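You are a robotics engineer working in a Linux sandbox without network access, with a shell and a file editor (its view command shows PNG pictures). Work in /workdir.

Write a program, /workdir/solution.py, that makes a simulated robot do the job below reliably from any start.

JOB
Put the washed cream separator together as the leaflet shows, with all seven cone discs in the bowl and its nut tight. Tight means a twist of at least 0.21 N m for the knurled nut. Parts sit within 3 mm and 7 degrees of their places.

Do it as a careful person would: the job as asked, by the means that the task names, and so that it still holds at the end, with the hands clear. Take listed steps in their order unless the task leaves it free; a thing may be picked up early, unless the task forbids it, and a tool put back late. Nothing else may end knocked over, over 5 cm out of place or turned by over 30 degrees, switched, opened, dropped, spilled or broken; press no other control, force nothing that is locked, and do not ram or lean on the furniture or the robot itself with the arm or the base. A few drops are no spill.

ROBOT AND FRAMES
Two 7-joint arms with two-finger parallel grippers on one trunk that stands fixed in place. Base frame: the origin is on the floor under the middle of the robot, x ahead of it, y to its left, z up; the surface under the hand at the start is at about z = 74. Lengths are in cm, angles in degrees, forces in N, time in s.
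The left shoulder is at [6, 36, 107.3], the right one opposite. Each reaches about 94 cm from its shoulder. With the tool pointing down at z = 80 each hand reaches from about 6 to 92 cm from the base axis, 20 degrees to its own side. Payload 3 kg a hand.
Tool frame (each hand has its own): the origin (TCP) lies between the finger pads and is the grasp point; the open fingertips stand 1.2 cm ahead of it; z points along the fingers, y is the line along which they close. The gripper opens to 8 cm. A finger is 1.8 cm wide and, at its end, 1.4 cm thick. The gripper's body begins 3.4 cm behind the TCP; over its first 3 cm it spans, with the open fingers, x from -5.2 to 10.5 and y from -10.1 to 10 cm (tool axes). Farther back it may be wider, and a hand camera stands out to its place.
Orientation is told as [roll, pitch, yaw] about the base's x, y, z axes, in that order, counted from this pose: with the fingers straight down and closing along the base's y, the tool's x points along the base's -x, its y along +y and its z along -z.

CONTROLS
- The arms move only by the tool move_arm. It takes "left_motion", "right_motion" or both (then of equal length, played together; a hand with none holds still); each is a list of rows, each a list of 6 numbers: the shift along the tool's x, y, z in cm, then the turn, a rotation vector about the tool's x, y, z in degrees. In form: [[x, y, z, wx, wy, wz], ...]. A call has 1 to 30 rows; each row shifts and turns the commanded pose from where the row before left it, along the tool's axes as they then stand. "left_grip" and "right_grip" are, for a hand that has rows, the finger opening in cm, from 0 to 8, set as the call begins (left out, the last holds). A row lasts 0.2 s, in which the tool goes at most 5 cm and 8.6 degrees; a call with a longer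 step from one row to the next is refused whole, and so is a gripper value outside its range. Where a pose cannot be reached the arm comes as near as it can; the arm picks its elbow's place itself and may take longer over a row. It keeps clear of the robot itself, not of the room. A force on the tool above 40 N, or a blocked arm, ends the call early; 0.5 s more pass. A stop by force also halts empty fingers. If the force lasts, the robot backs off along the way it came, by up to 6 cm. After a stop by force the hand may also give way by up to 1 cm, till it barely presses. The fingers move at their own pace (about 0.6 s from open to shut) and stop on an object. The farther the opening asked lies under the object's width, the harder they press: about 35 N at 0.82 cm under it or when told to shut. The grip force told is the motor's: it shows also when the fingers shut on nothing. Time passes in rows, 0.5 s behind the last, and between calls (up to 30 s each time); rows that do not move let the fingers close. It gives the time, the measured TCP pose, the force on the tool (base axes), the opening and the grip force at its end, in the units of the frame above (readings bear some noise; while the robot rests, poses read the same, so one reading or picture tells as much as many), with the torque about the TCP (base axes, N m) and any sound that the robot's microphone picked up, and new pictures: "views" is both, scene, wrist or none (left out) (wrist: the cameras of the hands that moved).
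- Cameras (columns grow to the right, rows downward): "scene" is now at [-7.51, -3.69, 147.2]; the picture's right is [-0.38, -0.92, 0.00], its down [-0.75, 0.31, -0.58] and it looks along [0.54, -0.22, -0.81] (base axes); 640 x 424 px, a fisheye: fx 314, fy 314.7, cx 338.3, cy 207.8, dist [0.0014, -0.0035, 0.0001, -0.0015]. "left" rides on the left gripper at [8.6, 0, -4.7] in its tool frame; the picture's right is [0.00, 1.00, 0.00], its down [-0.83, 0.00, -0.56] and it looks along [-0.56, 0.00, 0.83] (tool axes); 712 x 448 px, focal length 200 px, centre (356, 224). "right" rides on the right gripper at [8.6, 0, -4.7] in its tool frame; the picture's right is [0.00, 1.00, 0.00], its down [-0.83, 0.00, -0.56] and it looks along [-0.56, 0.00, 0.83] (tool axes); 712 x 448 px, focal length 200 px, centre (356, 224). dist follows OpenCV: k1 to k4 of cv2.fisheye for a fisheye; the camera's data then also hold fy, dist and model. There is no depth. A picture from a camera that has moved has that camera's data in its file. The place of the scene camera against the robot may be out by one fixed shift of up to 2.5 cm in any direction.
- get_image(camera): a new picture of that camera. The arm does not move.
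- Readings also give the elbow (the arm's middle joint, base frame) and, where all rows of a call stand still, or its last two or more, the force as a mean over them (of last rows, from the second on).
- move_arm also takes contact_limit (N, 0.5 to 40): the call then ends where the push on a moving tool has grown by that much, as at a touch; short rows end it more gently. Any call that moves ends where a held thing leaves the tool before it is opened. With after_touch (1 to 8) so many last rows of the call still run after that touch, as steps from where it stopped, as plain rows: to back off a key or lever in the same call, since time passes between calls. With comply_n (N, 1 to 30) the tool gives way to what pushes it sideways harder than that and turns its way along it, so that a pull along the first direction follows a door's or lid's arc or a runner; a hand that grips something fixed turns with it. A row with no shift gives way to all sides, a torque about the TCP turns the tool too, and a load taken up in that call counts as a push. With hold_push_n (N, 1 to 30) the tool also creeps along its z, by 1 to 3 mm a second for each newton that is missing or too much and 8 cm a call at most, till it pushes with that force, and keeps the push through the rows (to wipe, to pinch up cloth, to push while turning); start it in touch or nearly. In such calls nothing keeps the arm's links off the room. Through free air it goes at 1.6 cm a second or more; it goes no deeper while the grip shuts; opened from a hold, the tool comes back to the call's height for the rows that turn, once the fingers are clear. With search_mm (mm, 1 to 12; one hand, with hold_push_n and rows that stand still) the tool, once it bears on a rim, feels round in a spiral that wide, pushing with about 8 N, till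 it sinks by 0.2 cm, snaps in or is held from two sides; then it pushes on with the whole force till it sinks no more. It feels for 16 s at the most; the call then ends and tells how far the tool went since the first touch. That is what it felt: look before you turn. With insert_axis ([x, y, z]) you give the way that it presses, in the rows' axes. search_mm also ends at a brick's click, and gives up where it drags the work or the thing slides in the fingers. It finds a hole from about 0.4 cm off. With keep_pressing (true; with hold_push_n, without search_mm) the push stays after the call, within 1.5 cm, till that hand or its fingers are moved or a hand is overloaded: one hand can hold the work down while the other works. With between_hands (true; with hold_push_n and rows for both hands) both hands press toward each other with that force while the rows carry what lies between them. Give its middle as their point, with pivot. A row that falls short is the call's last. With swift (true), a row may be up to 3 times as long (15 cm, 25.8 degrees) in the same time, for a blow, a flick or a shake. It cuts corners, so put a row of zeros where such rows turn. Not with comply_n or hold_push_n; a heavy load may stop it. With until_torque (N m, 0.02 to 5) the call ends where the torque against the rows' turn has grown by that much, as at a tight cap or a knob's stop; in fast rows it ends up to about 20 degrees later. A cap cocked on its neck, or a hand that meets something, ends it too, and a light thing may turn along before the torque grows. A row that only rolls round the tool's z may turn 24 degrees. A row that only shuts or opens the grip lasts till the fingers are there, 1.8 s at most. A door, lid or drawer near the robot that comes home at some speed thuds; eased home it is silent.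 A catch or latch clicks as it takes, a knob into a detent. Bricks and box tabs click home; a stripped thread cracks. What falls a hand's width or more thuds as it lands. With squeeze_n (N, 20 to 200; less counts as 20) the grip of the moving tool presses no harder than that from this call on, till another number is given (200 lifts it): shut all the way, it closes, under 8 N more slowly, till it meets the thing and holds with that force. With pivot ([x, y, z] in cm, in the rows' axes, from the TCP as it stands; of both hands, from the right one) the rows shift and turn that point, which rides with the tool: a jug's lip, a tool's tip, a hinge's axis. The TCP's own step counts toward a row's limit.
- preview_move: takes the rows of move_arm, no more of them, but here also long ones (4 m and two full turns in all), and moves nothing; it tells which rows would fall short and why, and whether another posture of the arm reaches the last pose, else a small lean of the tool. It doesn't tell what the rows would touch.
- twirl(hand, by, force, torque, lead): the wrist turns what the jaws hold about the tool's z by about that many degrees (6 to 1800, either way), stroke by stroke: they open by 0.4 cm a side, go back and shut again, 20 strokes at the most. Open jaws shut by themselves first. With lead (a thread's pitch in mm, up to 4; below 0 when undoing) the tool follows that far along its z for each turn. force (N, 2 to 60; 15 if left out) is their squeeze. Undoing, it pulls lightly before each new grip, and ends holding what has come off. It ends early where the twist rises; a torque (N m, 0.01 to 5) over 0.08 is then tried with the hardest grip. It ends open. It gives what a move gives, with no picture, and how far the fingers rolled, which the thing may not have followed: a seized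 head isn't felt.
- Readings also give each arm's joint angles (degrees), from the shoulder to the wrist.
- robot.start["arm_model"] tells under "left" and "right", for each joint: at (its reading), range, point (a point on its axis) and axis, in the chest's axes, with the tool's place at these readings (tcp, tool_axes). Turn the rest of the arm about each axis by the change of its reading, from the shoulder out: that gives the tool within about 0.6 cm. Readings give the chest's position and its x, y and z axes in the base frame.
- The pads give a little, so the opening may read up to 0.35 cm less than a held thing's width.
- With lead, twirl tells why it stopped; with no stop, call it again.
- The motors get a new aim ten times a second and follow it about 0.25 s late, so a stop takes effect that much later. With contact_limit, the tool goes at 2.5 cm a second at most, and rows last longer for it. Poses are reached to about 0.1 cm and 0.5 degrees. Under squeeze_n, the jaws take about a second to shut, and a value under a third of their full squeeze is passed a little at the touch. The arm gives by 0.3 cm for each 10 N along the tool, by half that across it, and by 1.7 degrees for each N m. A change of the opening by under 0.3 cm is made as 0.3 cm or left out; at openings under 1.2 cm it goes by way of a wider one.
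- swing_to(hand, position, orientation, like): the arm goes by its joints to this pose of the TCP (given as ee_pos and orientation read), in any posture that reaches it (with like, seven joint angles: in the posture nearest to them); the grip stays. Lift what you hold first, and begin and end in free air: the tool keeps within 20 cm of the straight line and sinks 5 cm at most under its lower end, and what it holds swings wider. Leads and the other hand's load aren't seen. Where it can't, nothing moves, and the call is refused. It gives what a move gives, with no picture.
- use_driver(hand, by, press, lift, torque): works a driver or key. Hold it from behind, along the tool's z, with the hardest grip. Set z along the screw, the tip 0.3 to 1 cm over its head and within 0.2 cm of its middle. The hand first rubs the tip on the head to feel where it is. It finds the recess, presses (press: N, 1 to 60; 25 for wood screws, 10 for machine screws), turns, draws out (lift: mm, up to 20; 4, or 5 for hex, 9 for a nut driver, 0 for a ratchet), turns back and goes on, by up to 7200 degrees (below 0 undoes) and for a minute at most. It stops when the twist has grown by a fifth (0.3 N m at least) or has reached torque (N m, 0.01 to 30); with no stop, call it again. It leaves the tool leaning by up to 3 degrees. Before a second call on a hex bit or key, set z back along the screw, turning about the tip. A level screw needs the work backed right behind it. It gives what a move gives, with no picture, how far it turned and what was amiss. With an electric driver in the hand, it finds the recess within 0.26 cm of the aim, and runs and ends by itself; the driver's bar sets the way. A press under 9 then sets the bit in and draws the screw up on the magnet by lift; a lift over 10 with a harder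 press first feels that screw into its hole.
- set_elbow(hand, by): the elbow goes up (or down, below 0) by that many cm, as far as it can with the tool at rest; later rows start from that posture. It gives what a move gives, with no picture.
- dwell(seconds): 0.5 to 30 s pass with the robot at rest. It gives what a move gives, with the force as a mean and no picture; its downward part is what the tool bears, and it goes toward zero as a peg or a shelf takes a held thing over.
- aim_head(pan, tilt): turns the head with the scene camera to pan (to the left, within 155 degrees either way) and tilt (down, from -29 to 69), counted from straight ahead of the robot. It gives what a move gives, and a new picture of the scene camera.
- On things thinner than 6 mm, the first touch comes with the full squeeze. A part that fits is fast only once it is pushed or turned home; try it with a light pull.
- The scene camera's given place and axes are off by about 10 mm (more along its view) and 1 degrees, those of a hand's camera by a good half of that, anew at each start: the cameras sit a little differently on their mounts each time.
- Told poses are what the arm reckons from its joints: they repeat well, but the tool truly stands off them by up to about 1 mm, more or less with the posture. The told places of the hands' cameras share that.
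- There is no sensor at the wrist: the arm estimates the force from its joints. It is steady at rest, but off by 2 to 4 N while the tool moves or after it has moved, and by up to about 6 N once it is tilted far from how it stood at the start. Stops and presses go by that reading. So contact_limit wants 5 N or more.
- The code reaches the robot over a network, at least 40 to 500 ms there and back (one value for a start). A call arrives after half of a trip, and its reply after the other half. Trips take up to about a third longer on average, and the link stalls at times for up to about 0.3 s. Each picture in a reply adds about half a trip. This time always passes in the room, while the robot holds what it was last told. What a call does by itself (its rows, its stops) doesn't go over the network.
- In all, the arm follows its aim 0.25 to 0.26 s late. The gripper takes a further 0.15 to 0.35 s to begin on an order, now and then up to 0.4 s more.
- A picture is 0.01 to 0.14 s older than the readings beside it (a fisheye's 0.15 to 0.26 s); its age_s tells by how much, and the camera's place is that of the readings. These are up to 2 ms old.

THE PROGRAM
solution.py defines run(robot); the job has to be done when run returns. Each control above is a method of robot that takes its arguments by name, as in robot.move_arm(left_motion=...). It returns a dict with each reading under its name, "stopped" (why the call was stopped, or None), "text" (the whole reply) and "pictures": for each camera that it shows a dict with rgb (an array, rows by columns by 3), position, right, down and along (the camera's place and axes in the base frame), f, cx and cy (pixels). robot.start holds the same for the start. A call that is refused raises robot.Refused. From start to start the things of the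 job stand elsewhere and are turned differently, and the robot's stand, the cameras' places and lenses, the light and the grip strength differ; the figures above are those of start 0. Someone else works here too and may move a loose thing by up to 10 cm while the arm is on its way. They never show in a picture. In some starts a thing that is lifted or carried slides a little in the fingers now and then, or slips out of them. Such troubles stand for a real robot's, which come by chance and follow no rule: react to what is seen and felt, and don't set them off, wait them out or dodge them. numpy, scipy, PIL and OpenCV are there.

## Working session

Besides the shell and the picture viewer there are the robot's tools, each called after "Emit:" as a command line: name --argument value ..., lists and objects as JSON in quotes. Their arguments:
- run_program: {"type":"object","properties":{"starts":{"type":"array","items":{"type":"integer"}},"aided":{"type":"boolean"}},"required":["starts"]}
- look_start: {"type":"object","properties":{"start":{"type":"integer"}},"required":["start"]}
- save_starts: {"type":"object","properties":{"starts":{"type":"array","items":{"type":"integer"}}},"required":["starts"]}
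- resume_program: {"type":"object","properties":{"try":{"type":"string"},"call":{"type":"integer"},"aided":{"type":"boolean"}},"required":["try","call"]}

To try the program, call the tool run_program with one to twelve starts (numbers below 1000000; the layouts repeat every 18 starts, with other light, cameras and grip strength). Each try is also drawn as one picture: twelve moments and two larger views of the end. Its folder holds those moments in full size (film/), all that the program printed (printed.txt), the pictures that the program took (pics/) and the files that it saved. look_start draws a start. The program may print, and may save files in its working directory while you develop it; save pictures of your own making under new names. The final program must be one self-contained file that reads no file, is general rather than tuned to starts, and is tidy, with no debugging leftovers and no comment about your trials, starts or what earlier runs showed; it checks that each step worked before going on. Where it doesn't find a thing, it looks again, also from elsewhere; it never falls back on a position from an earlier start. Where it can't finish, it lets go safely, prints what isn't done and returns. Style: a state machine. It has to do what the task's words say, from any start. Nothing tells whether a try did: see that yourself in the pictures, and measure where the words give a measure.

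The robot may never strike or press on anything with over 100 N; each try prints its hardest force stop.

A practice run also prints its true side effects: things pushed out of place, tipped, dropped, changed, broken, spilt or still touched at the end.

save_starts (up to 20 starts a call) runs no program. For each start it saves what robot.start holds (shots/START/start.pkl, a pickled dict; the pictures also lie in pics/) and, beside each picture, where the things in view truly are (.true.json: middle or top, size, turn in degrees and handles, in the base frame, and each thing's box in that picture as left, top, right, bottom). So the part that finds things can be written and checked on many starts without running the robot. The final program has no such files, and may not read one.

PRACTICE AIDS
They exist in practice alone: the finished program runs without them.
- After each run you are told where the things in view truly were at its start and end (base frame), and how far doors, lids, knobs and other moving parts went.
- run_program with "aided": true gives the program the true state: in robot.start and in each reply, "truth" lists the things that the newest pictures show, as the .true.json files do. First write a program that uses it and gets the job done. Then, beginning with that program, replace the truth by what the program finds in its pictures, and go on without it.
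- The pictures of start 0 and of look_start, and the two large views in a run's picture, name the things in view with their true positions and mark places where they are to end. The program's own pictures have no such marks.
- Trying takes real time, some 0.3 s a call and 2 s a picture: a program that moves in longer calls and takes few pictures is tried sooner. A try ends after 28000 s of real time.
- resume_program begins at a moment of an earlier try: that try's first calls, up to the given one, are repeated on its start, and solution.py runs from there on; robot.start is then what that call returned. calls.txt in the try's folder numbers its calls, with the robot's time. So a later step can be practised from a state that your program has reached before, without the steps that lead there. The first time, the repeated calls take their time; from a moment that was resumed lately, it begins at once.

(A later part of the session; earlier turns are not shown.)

View /workdir/pics/m.png

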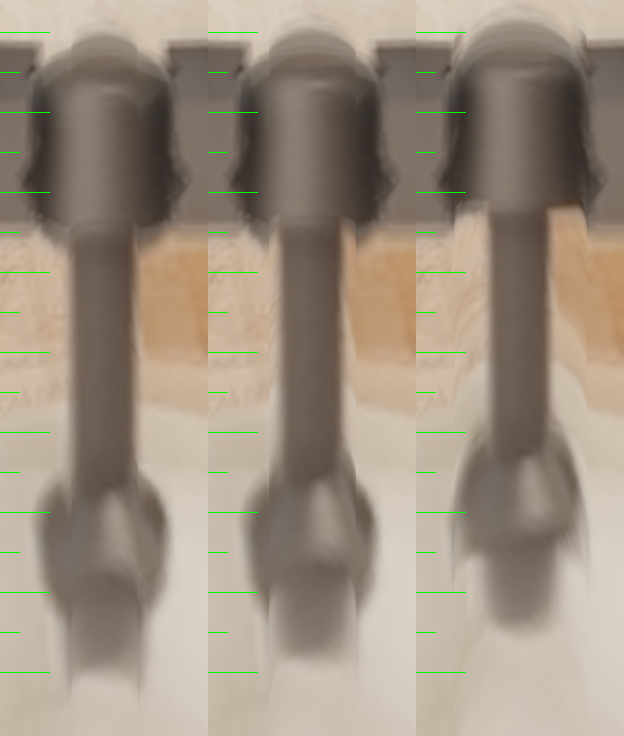

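```bash
cd /workdir && wc -l src/*.py && cat build.sh && cat src/g_job.py
```

```text
  122 src/a_geometry.py
  172 src/b_shapes.py
  331 src/c_vision.py
  321 src/d_scene.py
  280 src/e_plan.py
  178 src/f_arms.py
  469 src/g_job.py
 1873 total
#!/bin/bash
cd /workdir; cat src/[a-z]_*.py > solution.py; [ "$1" = final ] || cat dev/hook.py $2 >> solution.py; python3 -c "import solution"
# ---------------------------------------------------------------------------- the job

NAMES = {"base": "bowl base", "ring": "rubber ring", "disc": "cone disc", "neck": "necked disc",
         "hood": "bowl hood", "nut": "knurled nut", "milk": "milk spout", "cream": "cream spout",
         "chamber": "float chamber", "float": "float", "vat": "milk vat", "stopper": "stopper"}
# How far above its seat a part begins to go onto what carries it.
ENTRY = {"base": 1.5, "milk": 0.7, "cream": 0.7, "chamber": 0.7, "float": 0.4, "vat": 0.7,
         "stopper": 1.55}
NUT_THREAD, NUT_LEAD_MM, NUT_TORQUE = 0.85, 1.5, 0.3
MOST_ATTEMPTS = 12


class GiveUp(Exception):
    """The job can't go on."""


def is_seated(thing, seat):
    """Whether a thing is seen at a seat, well within what the job allows."""
    miss = thing.pose.p - seat.p
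    turned = abs(wrap(thing.pose.yaw - seat.yaw)) if thing.kind in SPOUT_YAW else 0
    return (thing.score > SEEN and abs(miss[2]) < 0.25 and max(thing.pose.tilt, turned) < 4.5
            and length(miss[:2]) < (0.22 if thing.kind == "float" else 0.4))


class Job:
    """The state machine: each state is a method that returns the next one."""

    def __init__(self, robot):
        self.scene = Scene()
        self.arms = Arms(robot, self.scene)
        self.hand = HANDS[0]
        self.part = self.plan = self.hold = None
        self.holding = False
        self.tried, self.set_aside = [], []

    @property
    def step(self):
        return len(self.scene.stack)

    @property
    def seat(self):
        return self.scene.seat(self.step)

    @property
    def tool(self):
        return self.arms.tool(self.hand)

    def run(self):
        state = self.survey
        try:
            while state:
                state = state()
        except (GiveUp, self.arms.robot.Refused) as reason:
            self.give_up(reason)

    # ------------------------------------------------------------------ finding everything

    def survey(self):
        """State: look over the table, calibrate the cameras by the drive and find everything."""
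        arms, scene = self.arms, self.scene
        views = [arms.view(hand, arms.reading) for hand in HANDS]
        for tour in TOURS:
            views += arms.look_over_table(*tour)
            if not scene.drive and scene.find_drive(views):
                views += self.look_round_drive(views)
            if scene.drive and scene.find_parts(views):
                for _ in range(2):
                    scene.calibrate(views)
                scene.find_furniture(views)
                return self.choose
        raise GiveUp("not found: " + ", ".join(NAMES[kind] for kind in scene.missing()))

    def look_round_drive(self, views):
        """Views of the drive from all sides, which tell how the cameras sit on the hands."""
        arms, scene, close = self.arms, self.scene, []
        for hand in HANDS:
            for yaw in np.array([50, -30, -110, -190]) * SIDE[hand]:
                close += arms.look_at(hand, scene.drive.pose(5 * UP), [23], yaw)
        for own in by_camera(views + close):
            scene.drive = Thing("drive", find_mount(own, scene.drive))
            adjust(own, [scene.drive], (4, 3, 2), offsets=[own[0].mount, scene.drive.offset])
        scene.calibrate(views + close)
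        return close

    # ------------------------------------------------------------------ taking a part

    def choose(self):
        """State: choose the part to move next, and how."""
        if self.step == len(STEPS):
            return self.finish
        for self.part, self.plan in self.options():
            if self.reachable(self.plan):
                self.count_attempt(self.plan.hand, self.plan.pick)
                return self.approach
        raise GiveUp(f"there is no way to take the {NAMES[STEPS[self.step][0]]}")

    def count_attempt(self, hand, pose):
        self.hand = hand
        self.tried.append(pose)
        if len(self.tried) > MOST_ATTEMPTS:
            raise GiveUp(f"the {NAMES[self.part.kind]} would not go into its place")

    def options(self):
        """Parts with their plans: first those that the growing stack would shut in."""
        scene = self.scene
        for step in range(self.step + 1, len(STEPS)):
            for part in self.loose_parts(step):
                beside = length(part.pose.p - scene.drive.pose.p) < 24
                if beside and part.kind not in (*RACK_HEIGHT, *self.set_aside):
                    self.set_aside.append(part.kind)
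                    planner = Planner(scene, part)
                    if planner.cost_at_step(step, part.pose) > AWKWARD:
                        yield from ((part, plan) for plan in planner.detours(step)[:6])
        parts = self.loose_parts(self.step)
        parts = [part for part in parts if scene.on_stack(part.pose)] or parts
        direct = [(part, plan) for part in parts
                  for plan in Planner(scene, part).transfers(self.seat)]
        direct.sort(key=lambda option: self.cost_of(option[1]))
        yield from (option for option in direct[:8] if self.cost_of(option[1]) < 1.5 * AWKWARD)
        for part in parts:
            plans = sorted(Planner(scene, part).detours(self.step), key=self.cost_of)
            yield from ((part, plan) for plan in plans)
        yield from direct
        for part in parts:
            yield from ((part, plan) for plan in Planner(scene, part).turnovers())

    def cost_of(self, plan):
        """A plan's cost: less for the hand at work, more for a grip that has been tried."""
        tries = sum(plan.pick.is_near(pose, 1.5, 6) for pose in self.tried)
        return plan.cost - 2 * (plan.hand == self.hand) + 5 * tries

    def loose_parts(self, step):
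        return [part for part in self.scene.loose if part.kind == STEPS[step][0]]

    def reachable(self, plan):
        arms, hand = self.arms, plan.hand
        arms.park(OTHER[hand])
        path = arms.route(hand, arms.tool(hand), plan.pick.shifted(8 * UP)) + [plan.pick] * 2
        path += arms.route(hand, plan.pick, plan.place, self.part)
        return arms.reaches(hand, path)

    def approach(self):
        """State: go over the part and see whether it and its neighbours still lie there."""
        arms, scene, plan = self.arms, self.scene, self.plan
        if not arms.travel(self.hand, plan.pick.shifted(8 * UP), grip=plan.grip.before):
            return self.choose
        views = [arms.view(self.hand)]
        if self.part.kind == "base" or self.part.pose.tilt > 3:
            arms.feel(self.hand, plan.pick.shifted(5 * UP) @ Pose([0, 1.5, 0]))
            views.append(arms.view(self.hand))
        found = refit(views, self.part, 0.9, scene.others(self.part))
        if found.score < SEEN:
            return self.find
        self.replace_part(found)
        gone = scene.vanished(views[0], scene.loose)
        if gone and len(self.tried) < MOST_ATTEMPTS / 3:
            self.part = gone[0]
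            return self.find
        return self.grasp

    def replace_part(self, part):
        self.scene.loose[self.scene.loose.index(self.part)] = part
        self.part = part

    def grasp(self):
        """State: go down round the part and grip it; beside a flat one, down to the table."""
        arms, hand, grip, part = self.arms, self.hand, self.plan.grip, self.part
        pick = part.pose @ self.plan.hold
        back = unit(UP - pick.R[2, 1] * pick.R[:, 1])
        ground = TABLE + BOARD * self.scene.over_board(pick.p)
        blocked = max(0, ground - lowest_tip(pick, grip.before))
        arms.feel(hand, pick.shifted((3 + blocked) * back))
        if blocked:
            arms.feel(hand, pick.shifted((0.4 + blocked) * back))
            short = arms.feel(hand, pick.shifted((blocked - 0.4) * back), 5, step=0.1) - 0.4
        else:
            short = arms.feel(hand, pick)
            if short > 0.25:
                short = arms.feel(hand, pick)
        if short < 0.45:
            squeeze = 25 if part.kind in ("disc", "neck") else 200
            arms.fingers(hand, 2.6 if grip.style == "inside" else 0, squeeze_n=squeeze)
            self.hold = part.pose.inverse() @ self.tool
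            self.holding = self.feels_part()
            if self.holding:
                return self.carry
            arms.fingers(hand, grip.before)
        arms.rise(hand, 8)
        return self.choose if len(self.tried) < 2 else self.find

    def feels_part(self):
        """Whether the opening fits the part; a thin wall feels much like nothing at all."""
        return abs(self.arms.opening(self.hand) - self.plan.grip.width) < 0.4

    # ------------------------------------------------------------------ putting it in place

    def goal(self):
        """Where the part in hand has to end, turned as it hangs now unless it is a spout."""
        goal = self.plan.goal
        if self.part.kind in SPOUT_YAW:
            return goal
        return goal @ Pose(R=spin((goal.inverse() @ self.plan.place @ self.hold.inverse()).yaw))

    def held_pose(self):
        return self.tool @ self.hold.inverse()

    def foot(self):
        return self.held_pose().p[2]

    def carry(self):
        """State: bring the part over its place and measure how it sits in the fingers."""
        top = self.plan.goal.p[2] + (2 if self.part.kind == "stopper" else 1)
        if self.scene.on_stack(self.plan.goal):
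            top = max([TABLE + 7.5] + [t.pose.p[2] + t.shape.height for t in self.scene.stack])
        for _ in range(3):
            over = self.goal().at_height(top + 1.5) @ self.hold
            arrived = self.arms.travel(self.hand, over, self.part)
            if not self.measure_hold():
                return self.lost
            if arrived:
                return self.lower
        return self.put_down

    def measure_hold(self):
        """Measure the part in the fingers, against the stack; tells whether it is there."""
        arms, scene, tool = self.arms, self.scene, self.tool
        self.replace_part(Thing(self.part.kind, self.held_pose()))
        view = arms.view(self.hand)
        if scene.on_stack(self.part.pose):
            scene.register(view)
        held = refit_held([view], self.part, tool, scene.others(self.part))
        felt = self.feels_part() and arms.opening(self.hand) > 0.06
        if held.score > (SEEN / 2 if felt else SEEN) and self.feels_part():
            self.hold = held.pose.inverse() @ tool
            self.replace_part(held)
            return True
        return felt

    def lower(self):
        """State: lower the part into its place, by touch; measure again if it won't go in."""
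        arms, hand, kind = self.arms, self.hand, self.part.kind
        if not self.scene.on_stack(self.plan.goal):
            arms.go(hand, self.goal().at_height(self.foot()) @ self.hold, step=1)
            arms.feel(hand, self.goal().shifted(-0.4 * UP) @ self.hold, step=0.3)
            return self.release
        for _ in range(3):
            done = self.set_on() if kind in ENTRY else self.thread_on()
            if done or not self.feels_part():
                return self.release
            arms.rise(hand, 1.5)
            if not self.measure_hold():
                return self.lost
        return self.put_down

    def thread_on(self):
        """Lower a part of the bowl over the post, as far as the hand can follow it."""
        arms, hand, kind = self.arms, self.hand, self.part.kind
        arms.feel(hand, self.goal().at_height(POST_TOP + 0.6) @ self.hold)
        end = release_pose(kind, self.goal().shifted(-0.5 * UP), self.hold)
        arms.feel(hand, end @ self.hold, step=0.2 if kind == "nut" else 0.5)
        return self.foot() < max(self.seat.p[2], end.p[2]) + (0.2 if kind == "nut" else 0.3)

    def set_on(self):
        """Lower a part to just over its seat, measure it once more and press it home."""
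        arms, hand = self.arms, self.hand
        entry = self.seat.p[2] + ENTRY[self.part.kind]
        if self.foot() > entry + 2.5:
            arms.go(hand, self.goal().at_height(self.foot()) @ self.hold, step=1)
            arms.feel(hand, self.goal().at_height(entry + 1.2) @ self.hold)
            if not self.measure_hold():
                return False
        arms.feel(hand, self.goal().at_height(entry + 0.4) @ self.hold)
        arms.feel(hand, self.goal().shifted(-0.4 * UP) @ self.hold, 6, step=0.2)
        if self.part.kind == "stopper":
            return self.foot() < entry + 0.25 and self.push_stopper()
        if not self.is_home() and self.part.kind == "base":
            self.turn_onto_spindle()
        elif not self.is_home():
            arms.feel(hand, self.goal().shifted(-0.4 * UP) @ self.hold, 10, step=0.2)
        return self.is_home()

    def is_home(self):
        return self.foot() < self.seat.p[2] + 0.3

    def push_stopper(self):
        """Feel for the outlet and push the stopper in; tells whether it has taken."""
        self.arms.send(self.hand, [STILL] * 2, hold_push_n=15, search_mm=4,
                       insert_axis=(-self.tool.R[2]).tolist())
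        return self.measure_hold() and self.foot() < self.seat.p[2] + 0.95

    def turn_onto_spindle(self):
        """Turn the bowl base under a light push until its square socket drops on."""
        arms, hand = self.arms, self.hand
        for change in [6] * 8 + [-6] * 16:
            tool, axis = self.tool, Pose(self.held_pose().p)
            path = [axis @ Pose(R=spin(change * share)) @ axis.inverse() @ tool
                    for share in (1 / 3, 2 / 3, 1, 1)]
            arms.follow(hand, path, hold_push_n=6, insert_axis=(-tool.R[2]).tolist())
            if self.foot() < self.seat.p[2] + 0.8:
                arms.feel(hand, self.tool.shifted(-1.2 * UP), 9, step=0.2)
                return

    def let_go(self):
        self.arms.fingers(self.hand, self.plan.grip.after)
        if self.plan.grip.style == "inside":
            self.arms.fingers(self.hand, 3.2 if self.scene.on_stack(self.tool) else 1.3)
        self.holding = False
        self.arms.rise(self.hand, 6)

    def release(self):
        """State: open the fingers and lift the hand clear."""
        self.replace_part(Thing(self.part.kind, self.goal()))
        self.let_go()
        if self.scene.on_stack(self.plan.goal):
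            return self.check
        return self.choose if self.plan.goal.tilt < 3 else self.find

    def look_at_seat(self, seat):
        """The part as it is seen at a seat; if in doubt, from other sides too."""
        arms, scene, views = self.arms, self.scene, []
        expected = found = Thing(self.part.kind, seat)
        for yaw in (None, 20, -100):
            new = ([arms.view(self.hand)] if yaw is None else
                   arms.look_at(self.hand, expected.middle, [19, 23], yaw * SIDE[self.hand]))
            for view in new:
                scene.register(view)
                views.append(view)
                found = refit_seated(views, expected, scene.others(self.part))
            if is_seated(found, seat):
                break
        return found

    def check(self):
        """State: see whether the part sits in its place."""
        found = self.look_at_seat(self.seat)
        if not is_seated(found, self.seat):
            return self.find
        self.replace_part(found)
        return self.tighten if found.kind == "nut" else self.accept

    def accept(self):
        """State: count the part as one of the stack."""
        kind, seat = self.part.kind, self.seat
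        if kind in CASINGS:
            seat = Pose(self.part.pose.at_height(seat.p[2]).p, seat.R)
        self.scene.loose.remove(self.part)
        self.scene.stack.append(Thing(kind, seat.shifted(-NUT_THREAD * (kind == "nut") * UP)))
        self.tried = []
        return self.choose

    # ------------------------------------------------------------------ the nut

    def tighten(self):
        """State: screw the nut down until the wrist feels the torque, and see that it is down."""
        arms, home = self.arms, self.seat.shifted(-NUT_THREAD * UP)
        self.replace_part(Thing("nut", self.seat))
        for self.plan in Planner(self.scene, self.part).transfers(self.seat, [0]):
            if self.reachable(self.plan):
                break
        self.count_attempt(self.plan.hand, self.plan.pick)
        arms.travel(self.hand, self.plan.pick.shifted(3 * UP), grip=self.plan.grip.before)
        arms.feel(self.hand, self.plan.pick.shifted(2 * UP))
        tight = any(self.screw(home, turns) for turns in (3, 1, 1))
        arms.rise(self.hand, 6)
        if tight and is_seated(self.look_at_seat(home), home):
            return self.accept
        return self.find

    def screw(self, home, rounds):
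        """Run the nut down for some rounds, then try it with a firm grip; tells if it is tight."""
        arms, hand = self.arms, self.hand
        for _ in range(rounds):
            arms.feel(hand, Pose(home.p + 1.9 * UP, attitude(yaw_of(self.tool))))
            if arms.twirl(hand, by=850, force=20, torque=NUT_TORQUE, lead=NUT_LEAD_MM):
                break
        arms.go(hand, self.tool.shifted(2 * UP))
        arms.turn_to(hand, Pose(home.p + 3.5 * UP, self.plan.pick.R))
        arms.feel(hand, Pose(home.p + 1.55 * UP, self.plan.pick.R))
        return arms.try_twist(hand, NUT_TORQUE + 0.1, self.plan.grip) > NUT_TORQUE

    # ------------------------------------------------------------------ when things go wrong

    def put_down(self):
        """State: choose a free spot for the part in hand, so as to take it afresh."""
        arms, hand = self.arms, self.hand
        self.count_attempt(hand, self.plan.pick)
        for plan in Planner(self.scene, self.part).set_downs(self.plan, self.hold):
            if arms.reaches(hand, arms.route(hand, self.tool, plan.place, self.part)):
                self.plan = plan
                return self.carry
        raise GiveUp(f"there is no free spot for the {NAMES[self.part.kind]}")

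    def lost(self):
        """State: the part has left the fingers."""
        self.let_go()
        return self.find

    def find(self):
        """State: look for a part that is not where it was believed to be."""
        arms, scene, kind = self.arms, self.scene, self.part.kind
        scene.loose.remove(self.part)
        spot = self.part.pose.at_height(TABLE + 2).p
        hints = [Thing(kind, self.seat).middle] if scene.on_stack(self.part.pose) else []
        nearby = arms.look_round((hints + [spot])[0], [30, 36])
        for tour in (None, *TOURS):
            views = nearby + (arms.look_over_table(*tour) if tour else [])
            for middle in hints + scene.strays(views, kind):
                close = arms.look_round(middle, [20, 24, 30])
                self.part = fit_anyhow(close, kind, middle, scene.things)
                if self.part.score > 1.25 * SEEN and not scene.knows(self.part):
                    scene.loose.append(self.part)
                    return self.judge
        raise GiveUp(f"the {NAMES[kind]} is not to be found")

    def judge(self):
        """State: decide what to do with a part that has been found again."""
        part = self.part
        if part.kind != STEPS[self.step][0]:
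            return self.choose
        if is_seated(part, self.seat):
            return self.tighten if part.kind == "nut" else self.accept
        aside, above = length((part.pose.p - self.seat.p)[:2]), part.pose.p[2] - self.seat.p[2]
        if part.kind == "nut" and aside < 0.4 and above < 0:
            return self.tighten
        if part.kind in THREADED and aside < 2 and part.pose.tilt < 50:
            return self.press
        if part.kind == "stopper" and aside < 0.4 and part.pose.tilt < 12:
            return self.press
        return self.choose

    def press(self):
        """State: with shut fingers, press down a part that has stuck above its seat."""
        arms, stopper = self.arms, self.part.kind == "stopper"
        for hand, pose in Planner(self.scene, self.part).presses():
            arms.park(OTHER[hand])
            if arms.reaches(hand, arms.route(hand, arms.tool(hand), pose)):
                self.count_attempt(hand, pose)
                depth = self.part.pose.p[2] - self.seat.p[2] + 1.3
                arms.travel(hand, pose.shifted(5 * UP), grip=0)
                arms.feel(hand, pose.shifted(0.7 * UP))
                arms.feel(hand, pose.shifted(-depth * UP), 32 if stopper else 8, step=0.15)
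                arms.rise(hand, 8, grip=5)
                return self.check
        return self.choose

    # ------------------------------------------------------------------ the end

    def finish(self):
        """State: take both hands away."""
        for hand in (self.hand, OTHER[self.hand]):
            self.arms.park(hand)
        if self.step == len(STEPS):
            print("The separator is put together and its nut is tight.")

    def give_up(self, reason):
        """Put back what is in the hand, take the hands away and tell what is left to do."""
        with contextlib.suppress(self.arms.robot.Refused):
            if self.holding:
                self.arms.travel(self.hand, self.plan.pick.shifted(4 * UP), self.part)
                self.arms.feel(self.hand, self.tool.at_height(TABLE))
                self.let_go()
            if self.scene.drive:
                self.finish()
        left = ", ".join(NAMES[kind] for kind, _ in STEPS[self.step:])
        print(f"Stopped: {reason}. Not done: {left}.")


def run(robot):
    Job(robot).run()
```

```bash
cd /workdir && cat src/a_geometry.py src/b_shapes.py src/f_arms.py
```

```text
"""Put the cream separator together with two arms and their hand cameras.

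The parts are bodies of revolution.  They are found by matching their outlines with the
edges and colours in the hand cameras' pictures, and the same fit calibrates the cameras.
A state machine takes each part through looking, gripping, measuring it in the fingers,
seating it by touch and checking it by sight.  Lengths are in cm, angles in degrees.
"""
import contextlib
import copy
import itertools
from collections import namedtuple

import cv2
import numpy as np
from scipy.spatial import cKDTree
from scipy.spatial.transform import Rotation

cv2.setNumThreads(1)

# ---------------------------------------------------------------------------- geometry

TABLE = 74.0
UP = np.array([0.0, 0.0, 1.0])
FINGERS_DOWN = np.diag([-1.0, 1.0, -1.0])
HANDS = ("left", "right")
SIDE = {"left": 1.0, "right": -1.0}
OTHER = {"left": "right", "right": "left"}


def turn(vector):
    """Rotation matrix of a rotation vector."""
    return Rotation.from_rotvec(np.array(vector, float), degrees=True).as_matrix()


def turn_vector(matrix):
    """Rotation vector of a rotation matrix."""
    return Rotation.from_matrix(matrix).as_rotvec(degrees=True)


def spin(yaw):
    """Rotation matrix (or matrices) about z."""
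    return turn(np.multiply.outer(yaw, UP))


def heading(yaw):
    """Level unit vector (or vectors) of a yaw angle."""
    angle = np.radians(yaw)
    return np.stack([np.cos(angle), np.sin(angle), 0 * angle], -1)


def bearing(vector):
    """Yaw angle of a vector (or vectors)."""
    return np.degrees(np.arctan2(vector[..., 1], vector[..., 0]))


def wrap(angle, period=360.0):
    return (angle + period / 2) % period - period / 2


def length(vector):
    return np.linalg.norm(vector, axis=-1)


def unit(vector):
    return vector / np.maximum(length(vector), 1e-9)[..., None]


def lean(axis):
    """Rotation vector of the shortest turn from straight up to a unit axis."""
    across = np.cross(UP, axis) + [1e-8, 0, 0]
    return unit(across) * np.degrees(np.arctan2(length(across), axis[..., 2]))[..., None]


def lattice(*axes):
    """All combinations of the values along each axis, one to a row."""
    return np.stack(np.meshgrid(*axes, indexing="ij"), -1).reshape(-1, len(axes)).astype(float)


def span(half, step):
    """Evenly spaced values on both sides of zero."""
    count = int(round(half / step))
    return np.arange(-count, count + 1) * step


class Pose:
    """A rigid motion; a @ b chains two of them, and pose(points) moves points."""

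    def __init__(self, p=(0, 0, 0), R=np.eye(3)):
        self.p = np.array(p, float)
        self.R = np.array(R, float)

    def __matmul__(self, other):
        return Pose(self(other.p), self.R @ other.R)

    def __call__(self, points):
        return np.asarray(points) @ self.R.T + self.p

    def local(self, points):
        return (np.asarray(points) - self.p) @ self.R

    def inverse(self):
        return Pose(-self.p @ self.R, self.R.T)

    def shifted(self, shift):
        return Pose(self.p + shift, self.R)

    def at_height(self, z):
        return Pose([self.p[0], self.p[1], z], self.R)

    def is_near(self, other, distance, angle):
        return (length(self.p - other.p) < distance
                and length(turn_vector(self.R.T @ other.R)) < angle)

    @property
    def tilt(self):
        return float(length(lean(self.R[:, 2])))

    @property
    def yaw(self):
        return float(bearing(turn(-lean(self.R[:, 2])) @ self.R[:, 0]))


# ---------------------------------------------------------------------------- the parts

RIM = True
ALL_ROUND = (0, 0, 0)


class Shape:
    """A body of revolution, given by its closed (r, z) outline, with extra straight edges.

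    Corners marked RIM show as circles in a picture.  A straight edge is given by its ends
    and the side from which it can be seen.  The origin is the middle of the foot.
    """

    GAP = 0.3

    def __init__(self, colour, outline, lines=()):
        self.colour = colour
        self.outline = np.array([corner[:2] for corner in outline], float)
        self.radius, self.height = self.outline.max(0)
        self.sides = list(zip(self.outline, np.roll(self.outline, -1, 0)))
        edges = [self.circle(*corner[:2], self.GAP) for corner in outline if len(corner) > 2]
        facing = [ALL_ROUND] * len(edges) + [line[2] for line in lines]
        edges += [self.line(*np.array(line[:2], float), self.GAP) for line in lines]
        self.edges = np.vstack(edges)
        self.facing = np.repeat(facing, [len(edge) for edge in edges], 0)
        self.skin = np.vstack([self.band(a, b) for a, b in self.sides
                               if a[0] + b[0] > 0 and length(b - a) > 0.45])

    def band(self, a, b):
        """Points round the middle of one side of the outline, with their normals."""
        points, tangents = np.hsplit(self.circle(*(a + b) / 2, self.radius / 4), 2)
        dr, dz = unit(b - a)
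        return np.hstack([points, dz * np.cross(tangents, UP) - dr * UP])

    @staticmethod
    def circle(r, z, gap):
        yaws = np.linspace(0, 360, int(np.clip(2 * np.pi * r / gap, 16, 90)), endpoint=False)
        return np.hstack([r * heading(yaws) + z * UP, heading(yaws + 90)])

    @staticmethod
    def line(a, b, gap):
        count = max(1, int(length(b - a) / gap))
        share = (np.arange(count)[:, None] + 0.5) / count
        return np.hstack([a + share * (b - a), np.tile(unit(b - a), (count, 1))])

    def lowest(self, pose):
        """Height of the body's lowest point."""
        upright = pose.R[2, 2]
        return pose.p[2] + (self.outline @ [-length(pose.R[:2, 2]), upright]).min()

    def hides(self, points, eye):
        """Which of the points this body hides from the eye (all in its own frame)."""
        ray = unit(eye - points)
        start = self.outline
        dr, dz = (np.roll(start, -1, 0) - start).T
        dz = np.where(abs(dz) < 1e-3, 1e-3, dz)
        r0 = start[:, 0] + dr / dz * (points[:, 2:] - start[:, 1])
        growth = dr / dz * ray[:, 2:]
        a = (ray[:, :2] ** 2).sum(1, keepdims=True) - growth ** 2
        a = np.where(abs(a) < 1e-12, 1e-12, a)
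        b = (points[:, :2] * ray[:, :2]).sum(1, keepdims=True) - r0 * growth
        c = (points[:, :2] ** 2).sum(1, keepdims=True) - r0 ** 2
        square = b * b - a * c
        root = np.sqrt(np.maximum(square, 0))
        hidden = np.zeros(len(points), bool)
        for distance in ((-b - root) / a, (-b + root) / a):
            share = (points[:, 2:] + distance * ray[:, 2:] - start[:, 1]) / dz
            hidden |= ((square > 0) & (distance > 0.12) & (share >= 0) & (share <= 1)).any(1)
        return hidden

    def visible_skin(self, eye):
        """Points of the surface that face the eye squarely enough to show their colour."""
        points, normals = np.hsplit(self.skin, 2)
        points = points[(unit(eye - points) * normals).sum(1) > 0.4]
        return points[~self.hides(points, eye)]

    def visible_edges(self, eye):
        """Points and tangents of the rims, edges and silhouettes that the eye sees."""
        edges = [self.edges[((eye - self.edges[:, :3]) * self.facing).sum(1) >= 0]]
        distance, yaw = max(length(eye[:2]), 1e-6), bearing(eye)
        for (r0, z0), (r1, z1) in self.sides:
            if z1 - z0 < 0.35 or r0 + r1 == 0:
                continue
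            cosine = (r0 + (r1 - r0) / (z1 - z0) * (eye[2] - z0)) / distance
            if abs(cosine) < 0.9:
                for way in heading(yaw + np.degrees(np.arccos(cosine)) * np.array([-1, 1])):
                    edges.append(self.line((r0 + 0.003) * way + z0 * UP,
                                           (r1 + 0.003) * way + z1 * UP,
                                           self.GAP * length(eye) / distance))
        edges = np.vstack(edges)
        edges = edges[~self.hides(edges[:, :3], eye)]
        return edges[:, :3], edges[:, 3:]


class Sheet(Shape):
    """The leaflet, which leans back from the middle of its lower edge."""

    def __init__(self):
        left, right, rise = np.array([[0, 21.05, 0.47], [0, -21.05, 0.47], [15, 0, 26]])
        ends = [(left, right), (left, left + rise), (right, right + rise),
                (left + rise, right + rise)]
        super().__init__("pale", [(0, 0), (0.5, 0), (0, 0.1)], [(a, b, ALL_ROUND) for a, b in ends])
        self.skin = lattice([1], span(19, 1), [2.2], [-0.87], [0], [0.5])


def plate(x, y, top):
    """Edges of a rectangular plate."""
    corners = np.array([(x, y, 0), (-x, y, 0), (-x, -y, 0), (x, -y, 0)])
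    sides = list(zip(corners, np.roll(corners, 1, 0)))
    return ([(a + top * UP, b + top * UP, ALL_ROUND) for a, b in sides]
            + [(a, b, unit(a + b) - 0.3 * UP) for a, b in sides])


def channel(top):
    """Edges of a spout's channel, which slopes away along x."""
    end, low = top - 0.52, top - 1.83
    lines = [((5, y, top), (10.37, y, end), ALL_ROUND) for y in (-0.9, -0.63, 0.63, 0.9)]
    for y in (-0.9, 0.9):
        lines += [((5, y, top - 1.3), (10.37, y, low), (0, y, -0.15)),
                  ((10.37, y, end), (10.37, y, low), (0, y, -0.15))]
    return lines + [((10.37, -0.9, low), (10.37, 0.9, low), (1, 0, 0)),
                    ((10.37, -0.6, low + 0.3), (10.37, 0.6, low + 0.3), (1, 0, 0))]


SKIRT = [(5.1, 0.8), (5.1, 0), (5.39, 0, RIM), (5.39, 0.98, RIM), (5, 0.98)]
SHAPES = {
    "leaflet": Sheet(),
    "drive": Shape("pale", [(0, 0.6), (5.71, 0.6), (4.79, 4.38), (4.88, 4.9), (5, 4.9),
                            (5, 6.5, RIM), (4.49, 6.6, RIM), (4.49, 5.65, RIM), (0.92, 5.7),
                            (0.91, 6, RIM), (0, 6)], plate(6.2, 6.6, 0.6)),
    "base": Shape("pale", [(0, 0), (1.2, 0), (1.2, 0.7), (3.25, 0.71, RIM), (3.28, 1.38, RIM),
                           (2.43, 1.38), (2.43, 1.68, RIM), (1.18, 3.34, RIM), (0.8, 3.34),
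                           (0.8, 8.9), (0.6, 9.2, RIM), (0, 9.2)]),
    "ring": Shape("orange", [(3, 0, RIM), (3, 0.5, RIM), (2.5, 0.5, RIM), (2.5, 0, RIM)]),
    "disc": Shape("pale", [(2.5, 0), (2.7, 0.22, RIM), (1.23, 1.72, RIM), (0.86, 1.7, RIM)]),
    "neck": Shape("yellow", [(2.5, 0), (2.7, 0.2, RIM), (1.24, 1.71, RIM), (1.24, 2.61, RIM),
                             (0.86, 2.6, RIM), (0.86, 1.7)]),
    "hood": Shape("pale", [(3.19, 0, RIM), (3.19, 3.41, RIM), (1.69, 4.91, RIM),
                           (1.69, 6.11, RIM), (0.87, 6.11, RIM), (0.87, 5.6), (2.9, 3.3),
                           (2.9, 0, RIM)]),
    "nut": Shape("yellow", [(1.36, 0, RIM), (1.36, 1.2, RIM), (0.83, 1.2, RIM), (0.83, 0)]),
    "milk": Shape("blue", SKIRT + [(5, 5.6, RIM), (4.69, 5.69, RIM), (4.69, 1), (3.8, 1),
                                   (3.75, 3.24), (3.66, 3.24, RIM), (3.66, 0.8)], channel(3.75)),
    "cream": Shape("yellow", SKIRT + [(4.97, 4.39, RIM), (4.69, 4.41, RIM), (4.69, 1), (3.7, 1),
                                      (2.6, 3.16), (2.42, 3.16, RIM), (3.6, 0.8)], channel(3.1)),
    "chamber": Shape("pale", SKIRT + [(4.98, 3.33, RIM), (4.69, 3.43, RIM), (4.69, 1.01, RIM),
                                      (0.57, 1.05, RIM), (0.57, 0.7)]),
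    "float": Shape("red", [(0, 0), (2.3, 0), (2.5, 0.2, RIM), (2.5, 1.4, RIM), (2.3, 1.6, RIM),
                           (0, 1.6)]),
    "vat": Shape("pale", [(5.1, 0.8), (5.1, 0), (5.42, 0, RIM), (5.22, 0.91, RIM),
                          (6.92, 3.55, RIM), (6.9, 6.19, RIM), (6.61, 6.21, RIM), (6.6, 3.7),
                          (4.89, 1.06, RIM), (1, 1.1), (1, 2.26, RIM), (0.6, 2.27, RIM),
                          (0.6, 0.7)]),
    "stopper": Shape("black", [(0, 0), (0.52, 0, RIM), (0.6, 1.3), (0.8, 1.35, RIM),
                               (0.83, 1.7, RIM), (0.42, 2), (0.42, 5.75), (0.85, 5.8, RIM),
                               (0.85, 7.45, RIM), (0, 7.6)]),
}

# The leaflet's steps, each with the height over the table at which the part's foot is set.
STEPS = ([("base", 6.0), ("ring", 7.4)] + [("disc", 8.05 + 0.4 * i) for i in range(7)]
         + [("neck", 10.85), ("hood", 7.9), ("nut", 14.85), ("milk", 5.9), ("cream", 10.9),
            ("chamber", 14.6), ("float", 15.7), ("vat", 17.3), ("stopper", 18.2)])
SPOUT_YAW = {"milk": 135.0, "cream": -135.0}
RACK_HEIGHT = {"ring": 1.9, "disc": 2.1, "neck": 2.1, "stopper": 1.1}
THREADED = ("ring", "disc", "neck")
CASINGS = ("milk", "cream", "chamber", "vat")
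REVERSIBLE = ("ring", "nut", "float")
BOARD = 1.0
WALL_TOP = 300.0
POST_TOP = TABLE + 15.2


# ---------------------------------------------------------------------------- the arms

STILL = [0.0] * 6
# Tours of the cameras over the table: the near and the far line, and a shift to the left.
TOURS = ((44, 62, 0), (52, 58, -10), (38, 55, 6))


def yaw_of(tool):
    return Pose(R=tool.R @ FINGERS_DOWN).yaw


def between(start, end, yaw_change=0.0, step=4.0):
    """Poses that lead from one pose to another: straight, turning about the vertical."""
    (yaw0, tilt0), (yaw1, tilt1) = ((yaw_of(pose), lean(-pose.R[:, 2])) for pose in (start, end))
    yaw = yaw_change + wrap(yaw1 - yaw0 - yaw_change)
    count = int(max(length(end.p - start.p) / step, (abs(yaw) + length(tilt1 - tilt0)) / 8)) + 1
    return [Pose(start.p + share * (end.p - start.p),
                 attitude(yaw0 + share * yaw, tilt0 + share * (tilt1 - tilt0)))
            for share in np.arange(1, count + 1) / count]


def rows_of(poses):
    steps = [a.inverse() @ b for a, b in zip(poses, poses[1:])]
    return [[*map(float, step.p), *map(float, turn_vector(step.R))] for step in steps]


class Arms:
    """The robot's controls, in terms of poses in the base frame."""

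    def __init__(self, robot, scene):
        self.robot, self.scene, self.reading = robot, scene, robot.start
        self.mounts = {hand: Offset([0.8] * 3 + [0.5] * 3) for hand in HANDS}

    def tool(self, hand):
        angles = Rotation.from_euler("xyz", self.reading[hand + "_orientation"], degrees=True)
        return Pose(self.reading[hand + "_ee_pos"], angles.as_matrix() @ FINGERS_DOWN)

    def opening(self, hand):
        return self.reading[hand + "_gripper_width"]

    def view(self, hand, reply=None):
        reply = reply or self.robot.get_image(camera=hand)
        return View(reply["pictures"][hand], self.mounts[hand], self.opening(hand))

    def send(self, hand, rows, grip=None, **options):
        """Play rows on one hand; tells why they were stopped, if they were."""
        if grip is not None:
            options[hand + "_grip"] = float(grip)
        for first in range(0, len(rows), 30):
            options[hand + "_motion"] = rows[first:first + 30]
            self.reading = self.robot.move_arm(**options)
            if self.reading["stopped"]:
                break
        return self.reading["stopped"]

    def follow(self, hand, path, **options):
        return self.send(hand, rows_of([self.tool(hand)] + path), **options)

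    def go(self, hand, pose, step=4.0, **options):
        return self.follow(hand, between(self.tool(hand), pose, step=step), **options)

    def rise(self, hand, height, **options):
        return self.go(hand, self.tool(hand).shifted(height * UP), step=2.0, **options)

    def feel(self, hand, pose, force=7.0, step=0.5):
        """Go to a pose until something is touched; tells how far from it the tool ended."""
        self.go(hand, pose, step, contact_limit=force)
        return length(self.tool(hand).p - pose.p)

    def fingers(self, hand, opening, **options):
        self.send(hand, [STILL], opening, **options)
        return self.opening(hand)

    def twirl(self, hand, **options):
        self.reading = self.robot.twirl(hand=hand, **options)
        return self.reading["stopped"]

    def try_twist(self, hand, torque, grip):
        """Grip and turn clockwise up to a torque; gives the twist that the open fingers shed."""
        gripped = abs(self.fingers(hand, 0, squeeze_n=200) - grip.width) < 0.4
        self.send(hand, [[0, 0, 0, 0, 0, 1.0]] * 30, until_torque=torque)
        twist = self.reading[hand + "_wrist_torque"][2]
        self.fingers(hand, grip.after)
        return gripped * abs(twist - self.reading[hand + "_wrist_torque"][2])

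    def yaw_change(self, hand, start, end):
        """About how far to turn between two poses so that the wrist keeps within its range."""
        ends = np.array([start.p, end.p])
        roll = posture(hand, ends, np.array([start.R, end.R]))[2]
        if length(start.p - self.tool(hand).p) < 0.01:
            roll[0] = SIDE[hand] * self.reading[hand + "_joint angles"][6]
        return np.diff(roll + bearing(ends - shoulder(hand)))[0]

    def turn_to(self, hand, pose):
        tool = self.tool(hand)
        self.follow(hand, between(tool, pose, self.yaw_change(hand, tool, pose)))

    def route(self, hand, start, end, load=None):
        """A path that rises only as far as the hand and its load need to clear everything."""
        yaw_change = self.yaw_change(hand, start, end)
        balls = [BODY_BALLS, finger_balls(self.opening(hand))]
        if load:
            balls.append(balls_of(Thing(load.kind, start.inverse() @ load.pose)))
        else:
            balls += [finger_balls(2), finger_balls(8)]
        columns = self.scene.columns(self.scene.others(load))
        columns = [row for row in columns if row[-1] < WALL_TOP]
        for height in min(start.p[2], end.p[2]) + np.arange(40):
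            above = [pose.at_height(max(height, pose.p[2])) for pose in (start, end)]
            dense = above[:1] + between(*above, yaw_change, step=1.5)
            p, R = np.array([pose.p for pose in dense]), np.array([pose.R for pose in dense])
            swept = np.hstack([carried(np.vstack(balls), p, R), posture(hand, p, R)[3]])
            over_table = (swept[..., 2] - swept[..., 3]).min() - TABLE
            if min(clearance(swept, columns).min(), over_table) > 1.3 or height > 116:
                break
        step = 3.0 if load else 4.5
        return (between(start, above[0], step=2.5) + between(*above, yaw_change, step)
                + above[1:] + between(above[1], end, step=2.5))

    def reaches(self, hand, path):
        """Whether the robot itself expects to follow a path."""
        rows = rows_of([self.tool(hand)] + [path[i] for i in thin_out(path, 30)])
        try:
            reply = self.robot.preview_move(**{hand + "_motion": rows})
        except self.robot.Refused:
            return False
        return "every row is in reach" in reply["text"]

    def travel(self, hand, pose, load=None, grip=None):
        """Go to a pose by a clear route; tells whether the tool got there."""
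        stopped = self.follow(hand, self.route(hand, self.tool(hand), pose, load), grip=grip)
        return not stopped and self.tool(hand).is_near(pose, 1.5, 4)

    def park(self, hand):
        """Take a hand out of the other's way, keeping it off the wall."""
        y = np.clip(self.scene.drive.pose.p[1] + 48, 32, 46) if hand == "left" else -46
        rest = Pose([32, y, 108], attitude(0))
        if length(self.tool(hand).p - rest.p) > 3:
            self.travel(hand, rest)

    def look_at(self, hand, target, distances, yaw):
        """A view of a target from about a yaw, as a list of one or, if out of reach, none."""
        self.park(OTHER[hand])
        for pose in viewpoints(self.scene, hand, target, distances, yaw + span(30, 15)):
            if self.reaches(hand, self.route(hand, self.tool(hand), pose)):
                self.travel(hand, pose, grip=8)
                return [self.view(hand)]
        return []

    def look_round(self, target, distances):
        """Views of a target from three sides."""
        views = []
        for hand in sorted(HANDS, key=lambda hand: length(target - shoulder(hand))):
            for yaw in np.array([75, 0, -75, -150]) * SIDE[hand] + bearing(target - shoulder(hand)):
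                if len(views) < 3:
                    views += self.look_at(hand, target, distances, yaw)
        return views

    def look_over_table(self, near, far, shift):
        """Views of the whole table."""
        if self.scene.drive:
            for hand in sorted(HANDS, key=lambda hand: -self.tool(hand).p[0]):
                self.park(hand)
        return [view for x, pitch, y in ((near, 20, 28), (near, 20, 4), (far, 3, 4), (far, 3, 28))
                for view in self.look_with_both(x, (y + shift, y + shift - 50), pitch, 108)]

    def look_with_both(self, x, ys, pitch, height):
        """Views from both cameras, side by side high over the table."""
        R, rows = attitude(0, [0, pitch, 0]), {}
        for hand, y in zip(HANDS, ys):
            tool = self.tool(hand)
            rows[hand] = rows_of([tool] + between(tool, Pose([x, y, height] - R @ LENS.p, R)))
        count = max(map(len, rows.values())) + 1
        self.reading = self.robot.move_arm(views="wrist", **{
            hand + "_motion": (rows[hand] + [STILL] * count)[:count] for hand in HANDS})
        return [self.view(hand, self.reading) for hand in HANDS]
```

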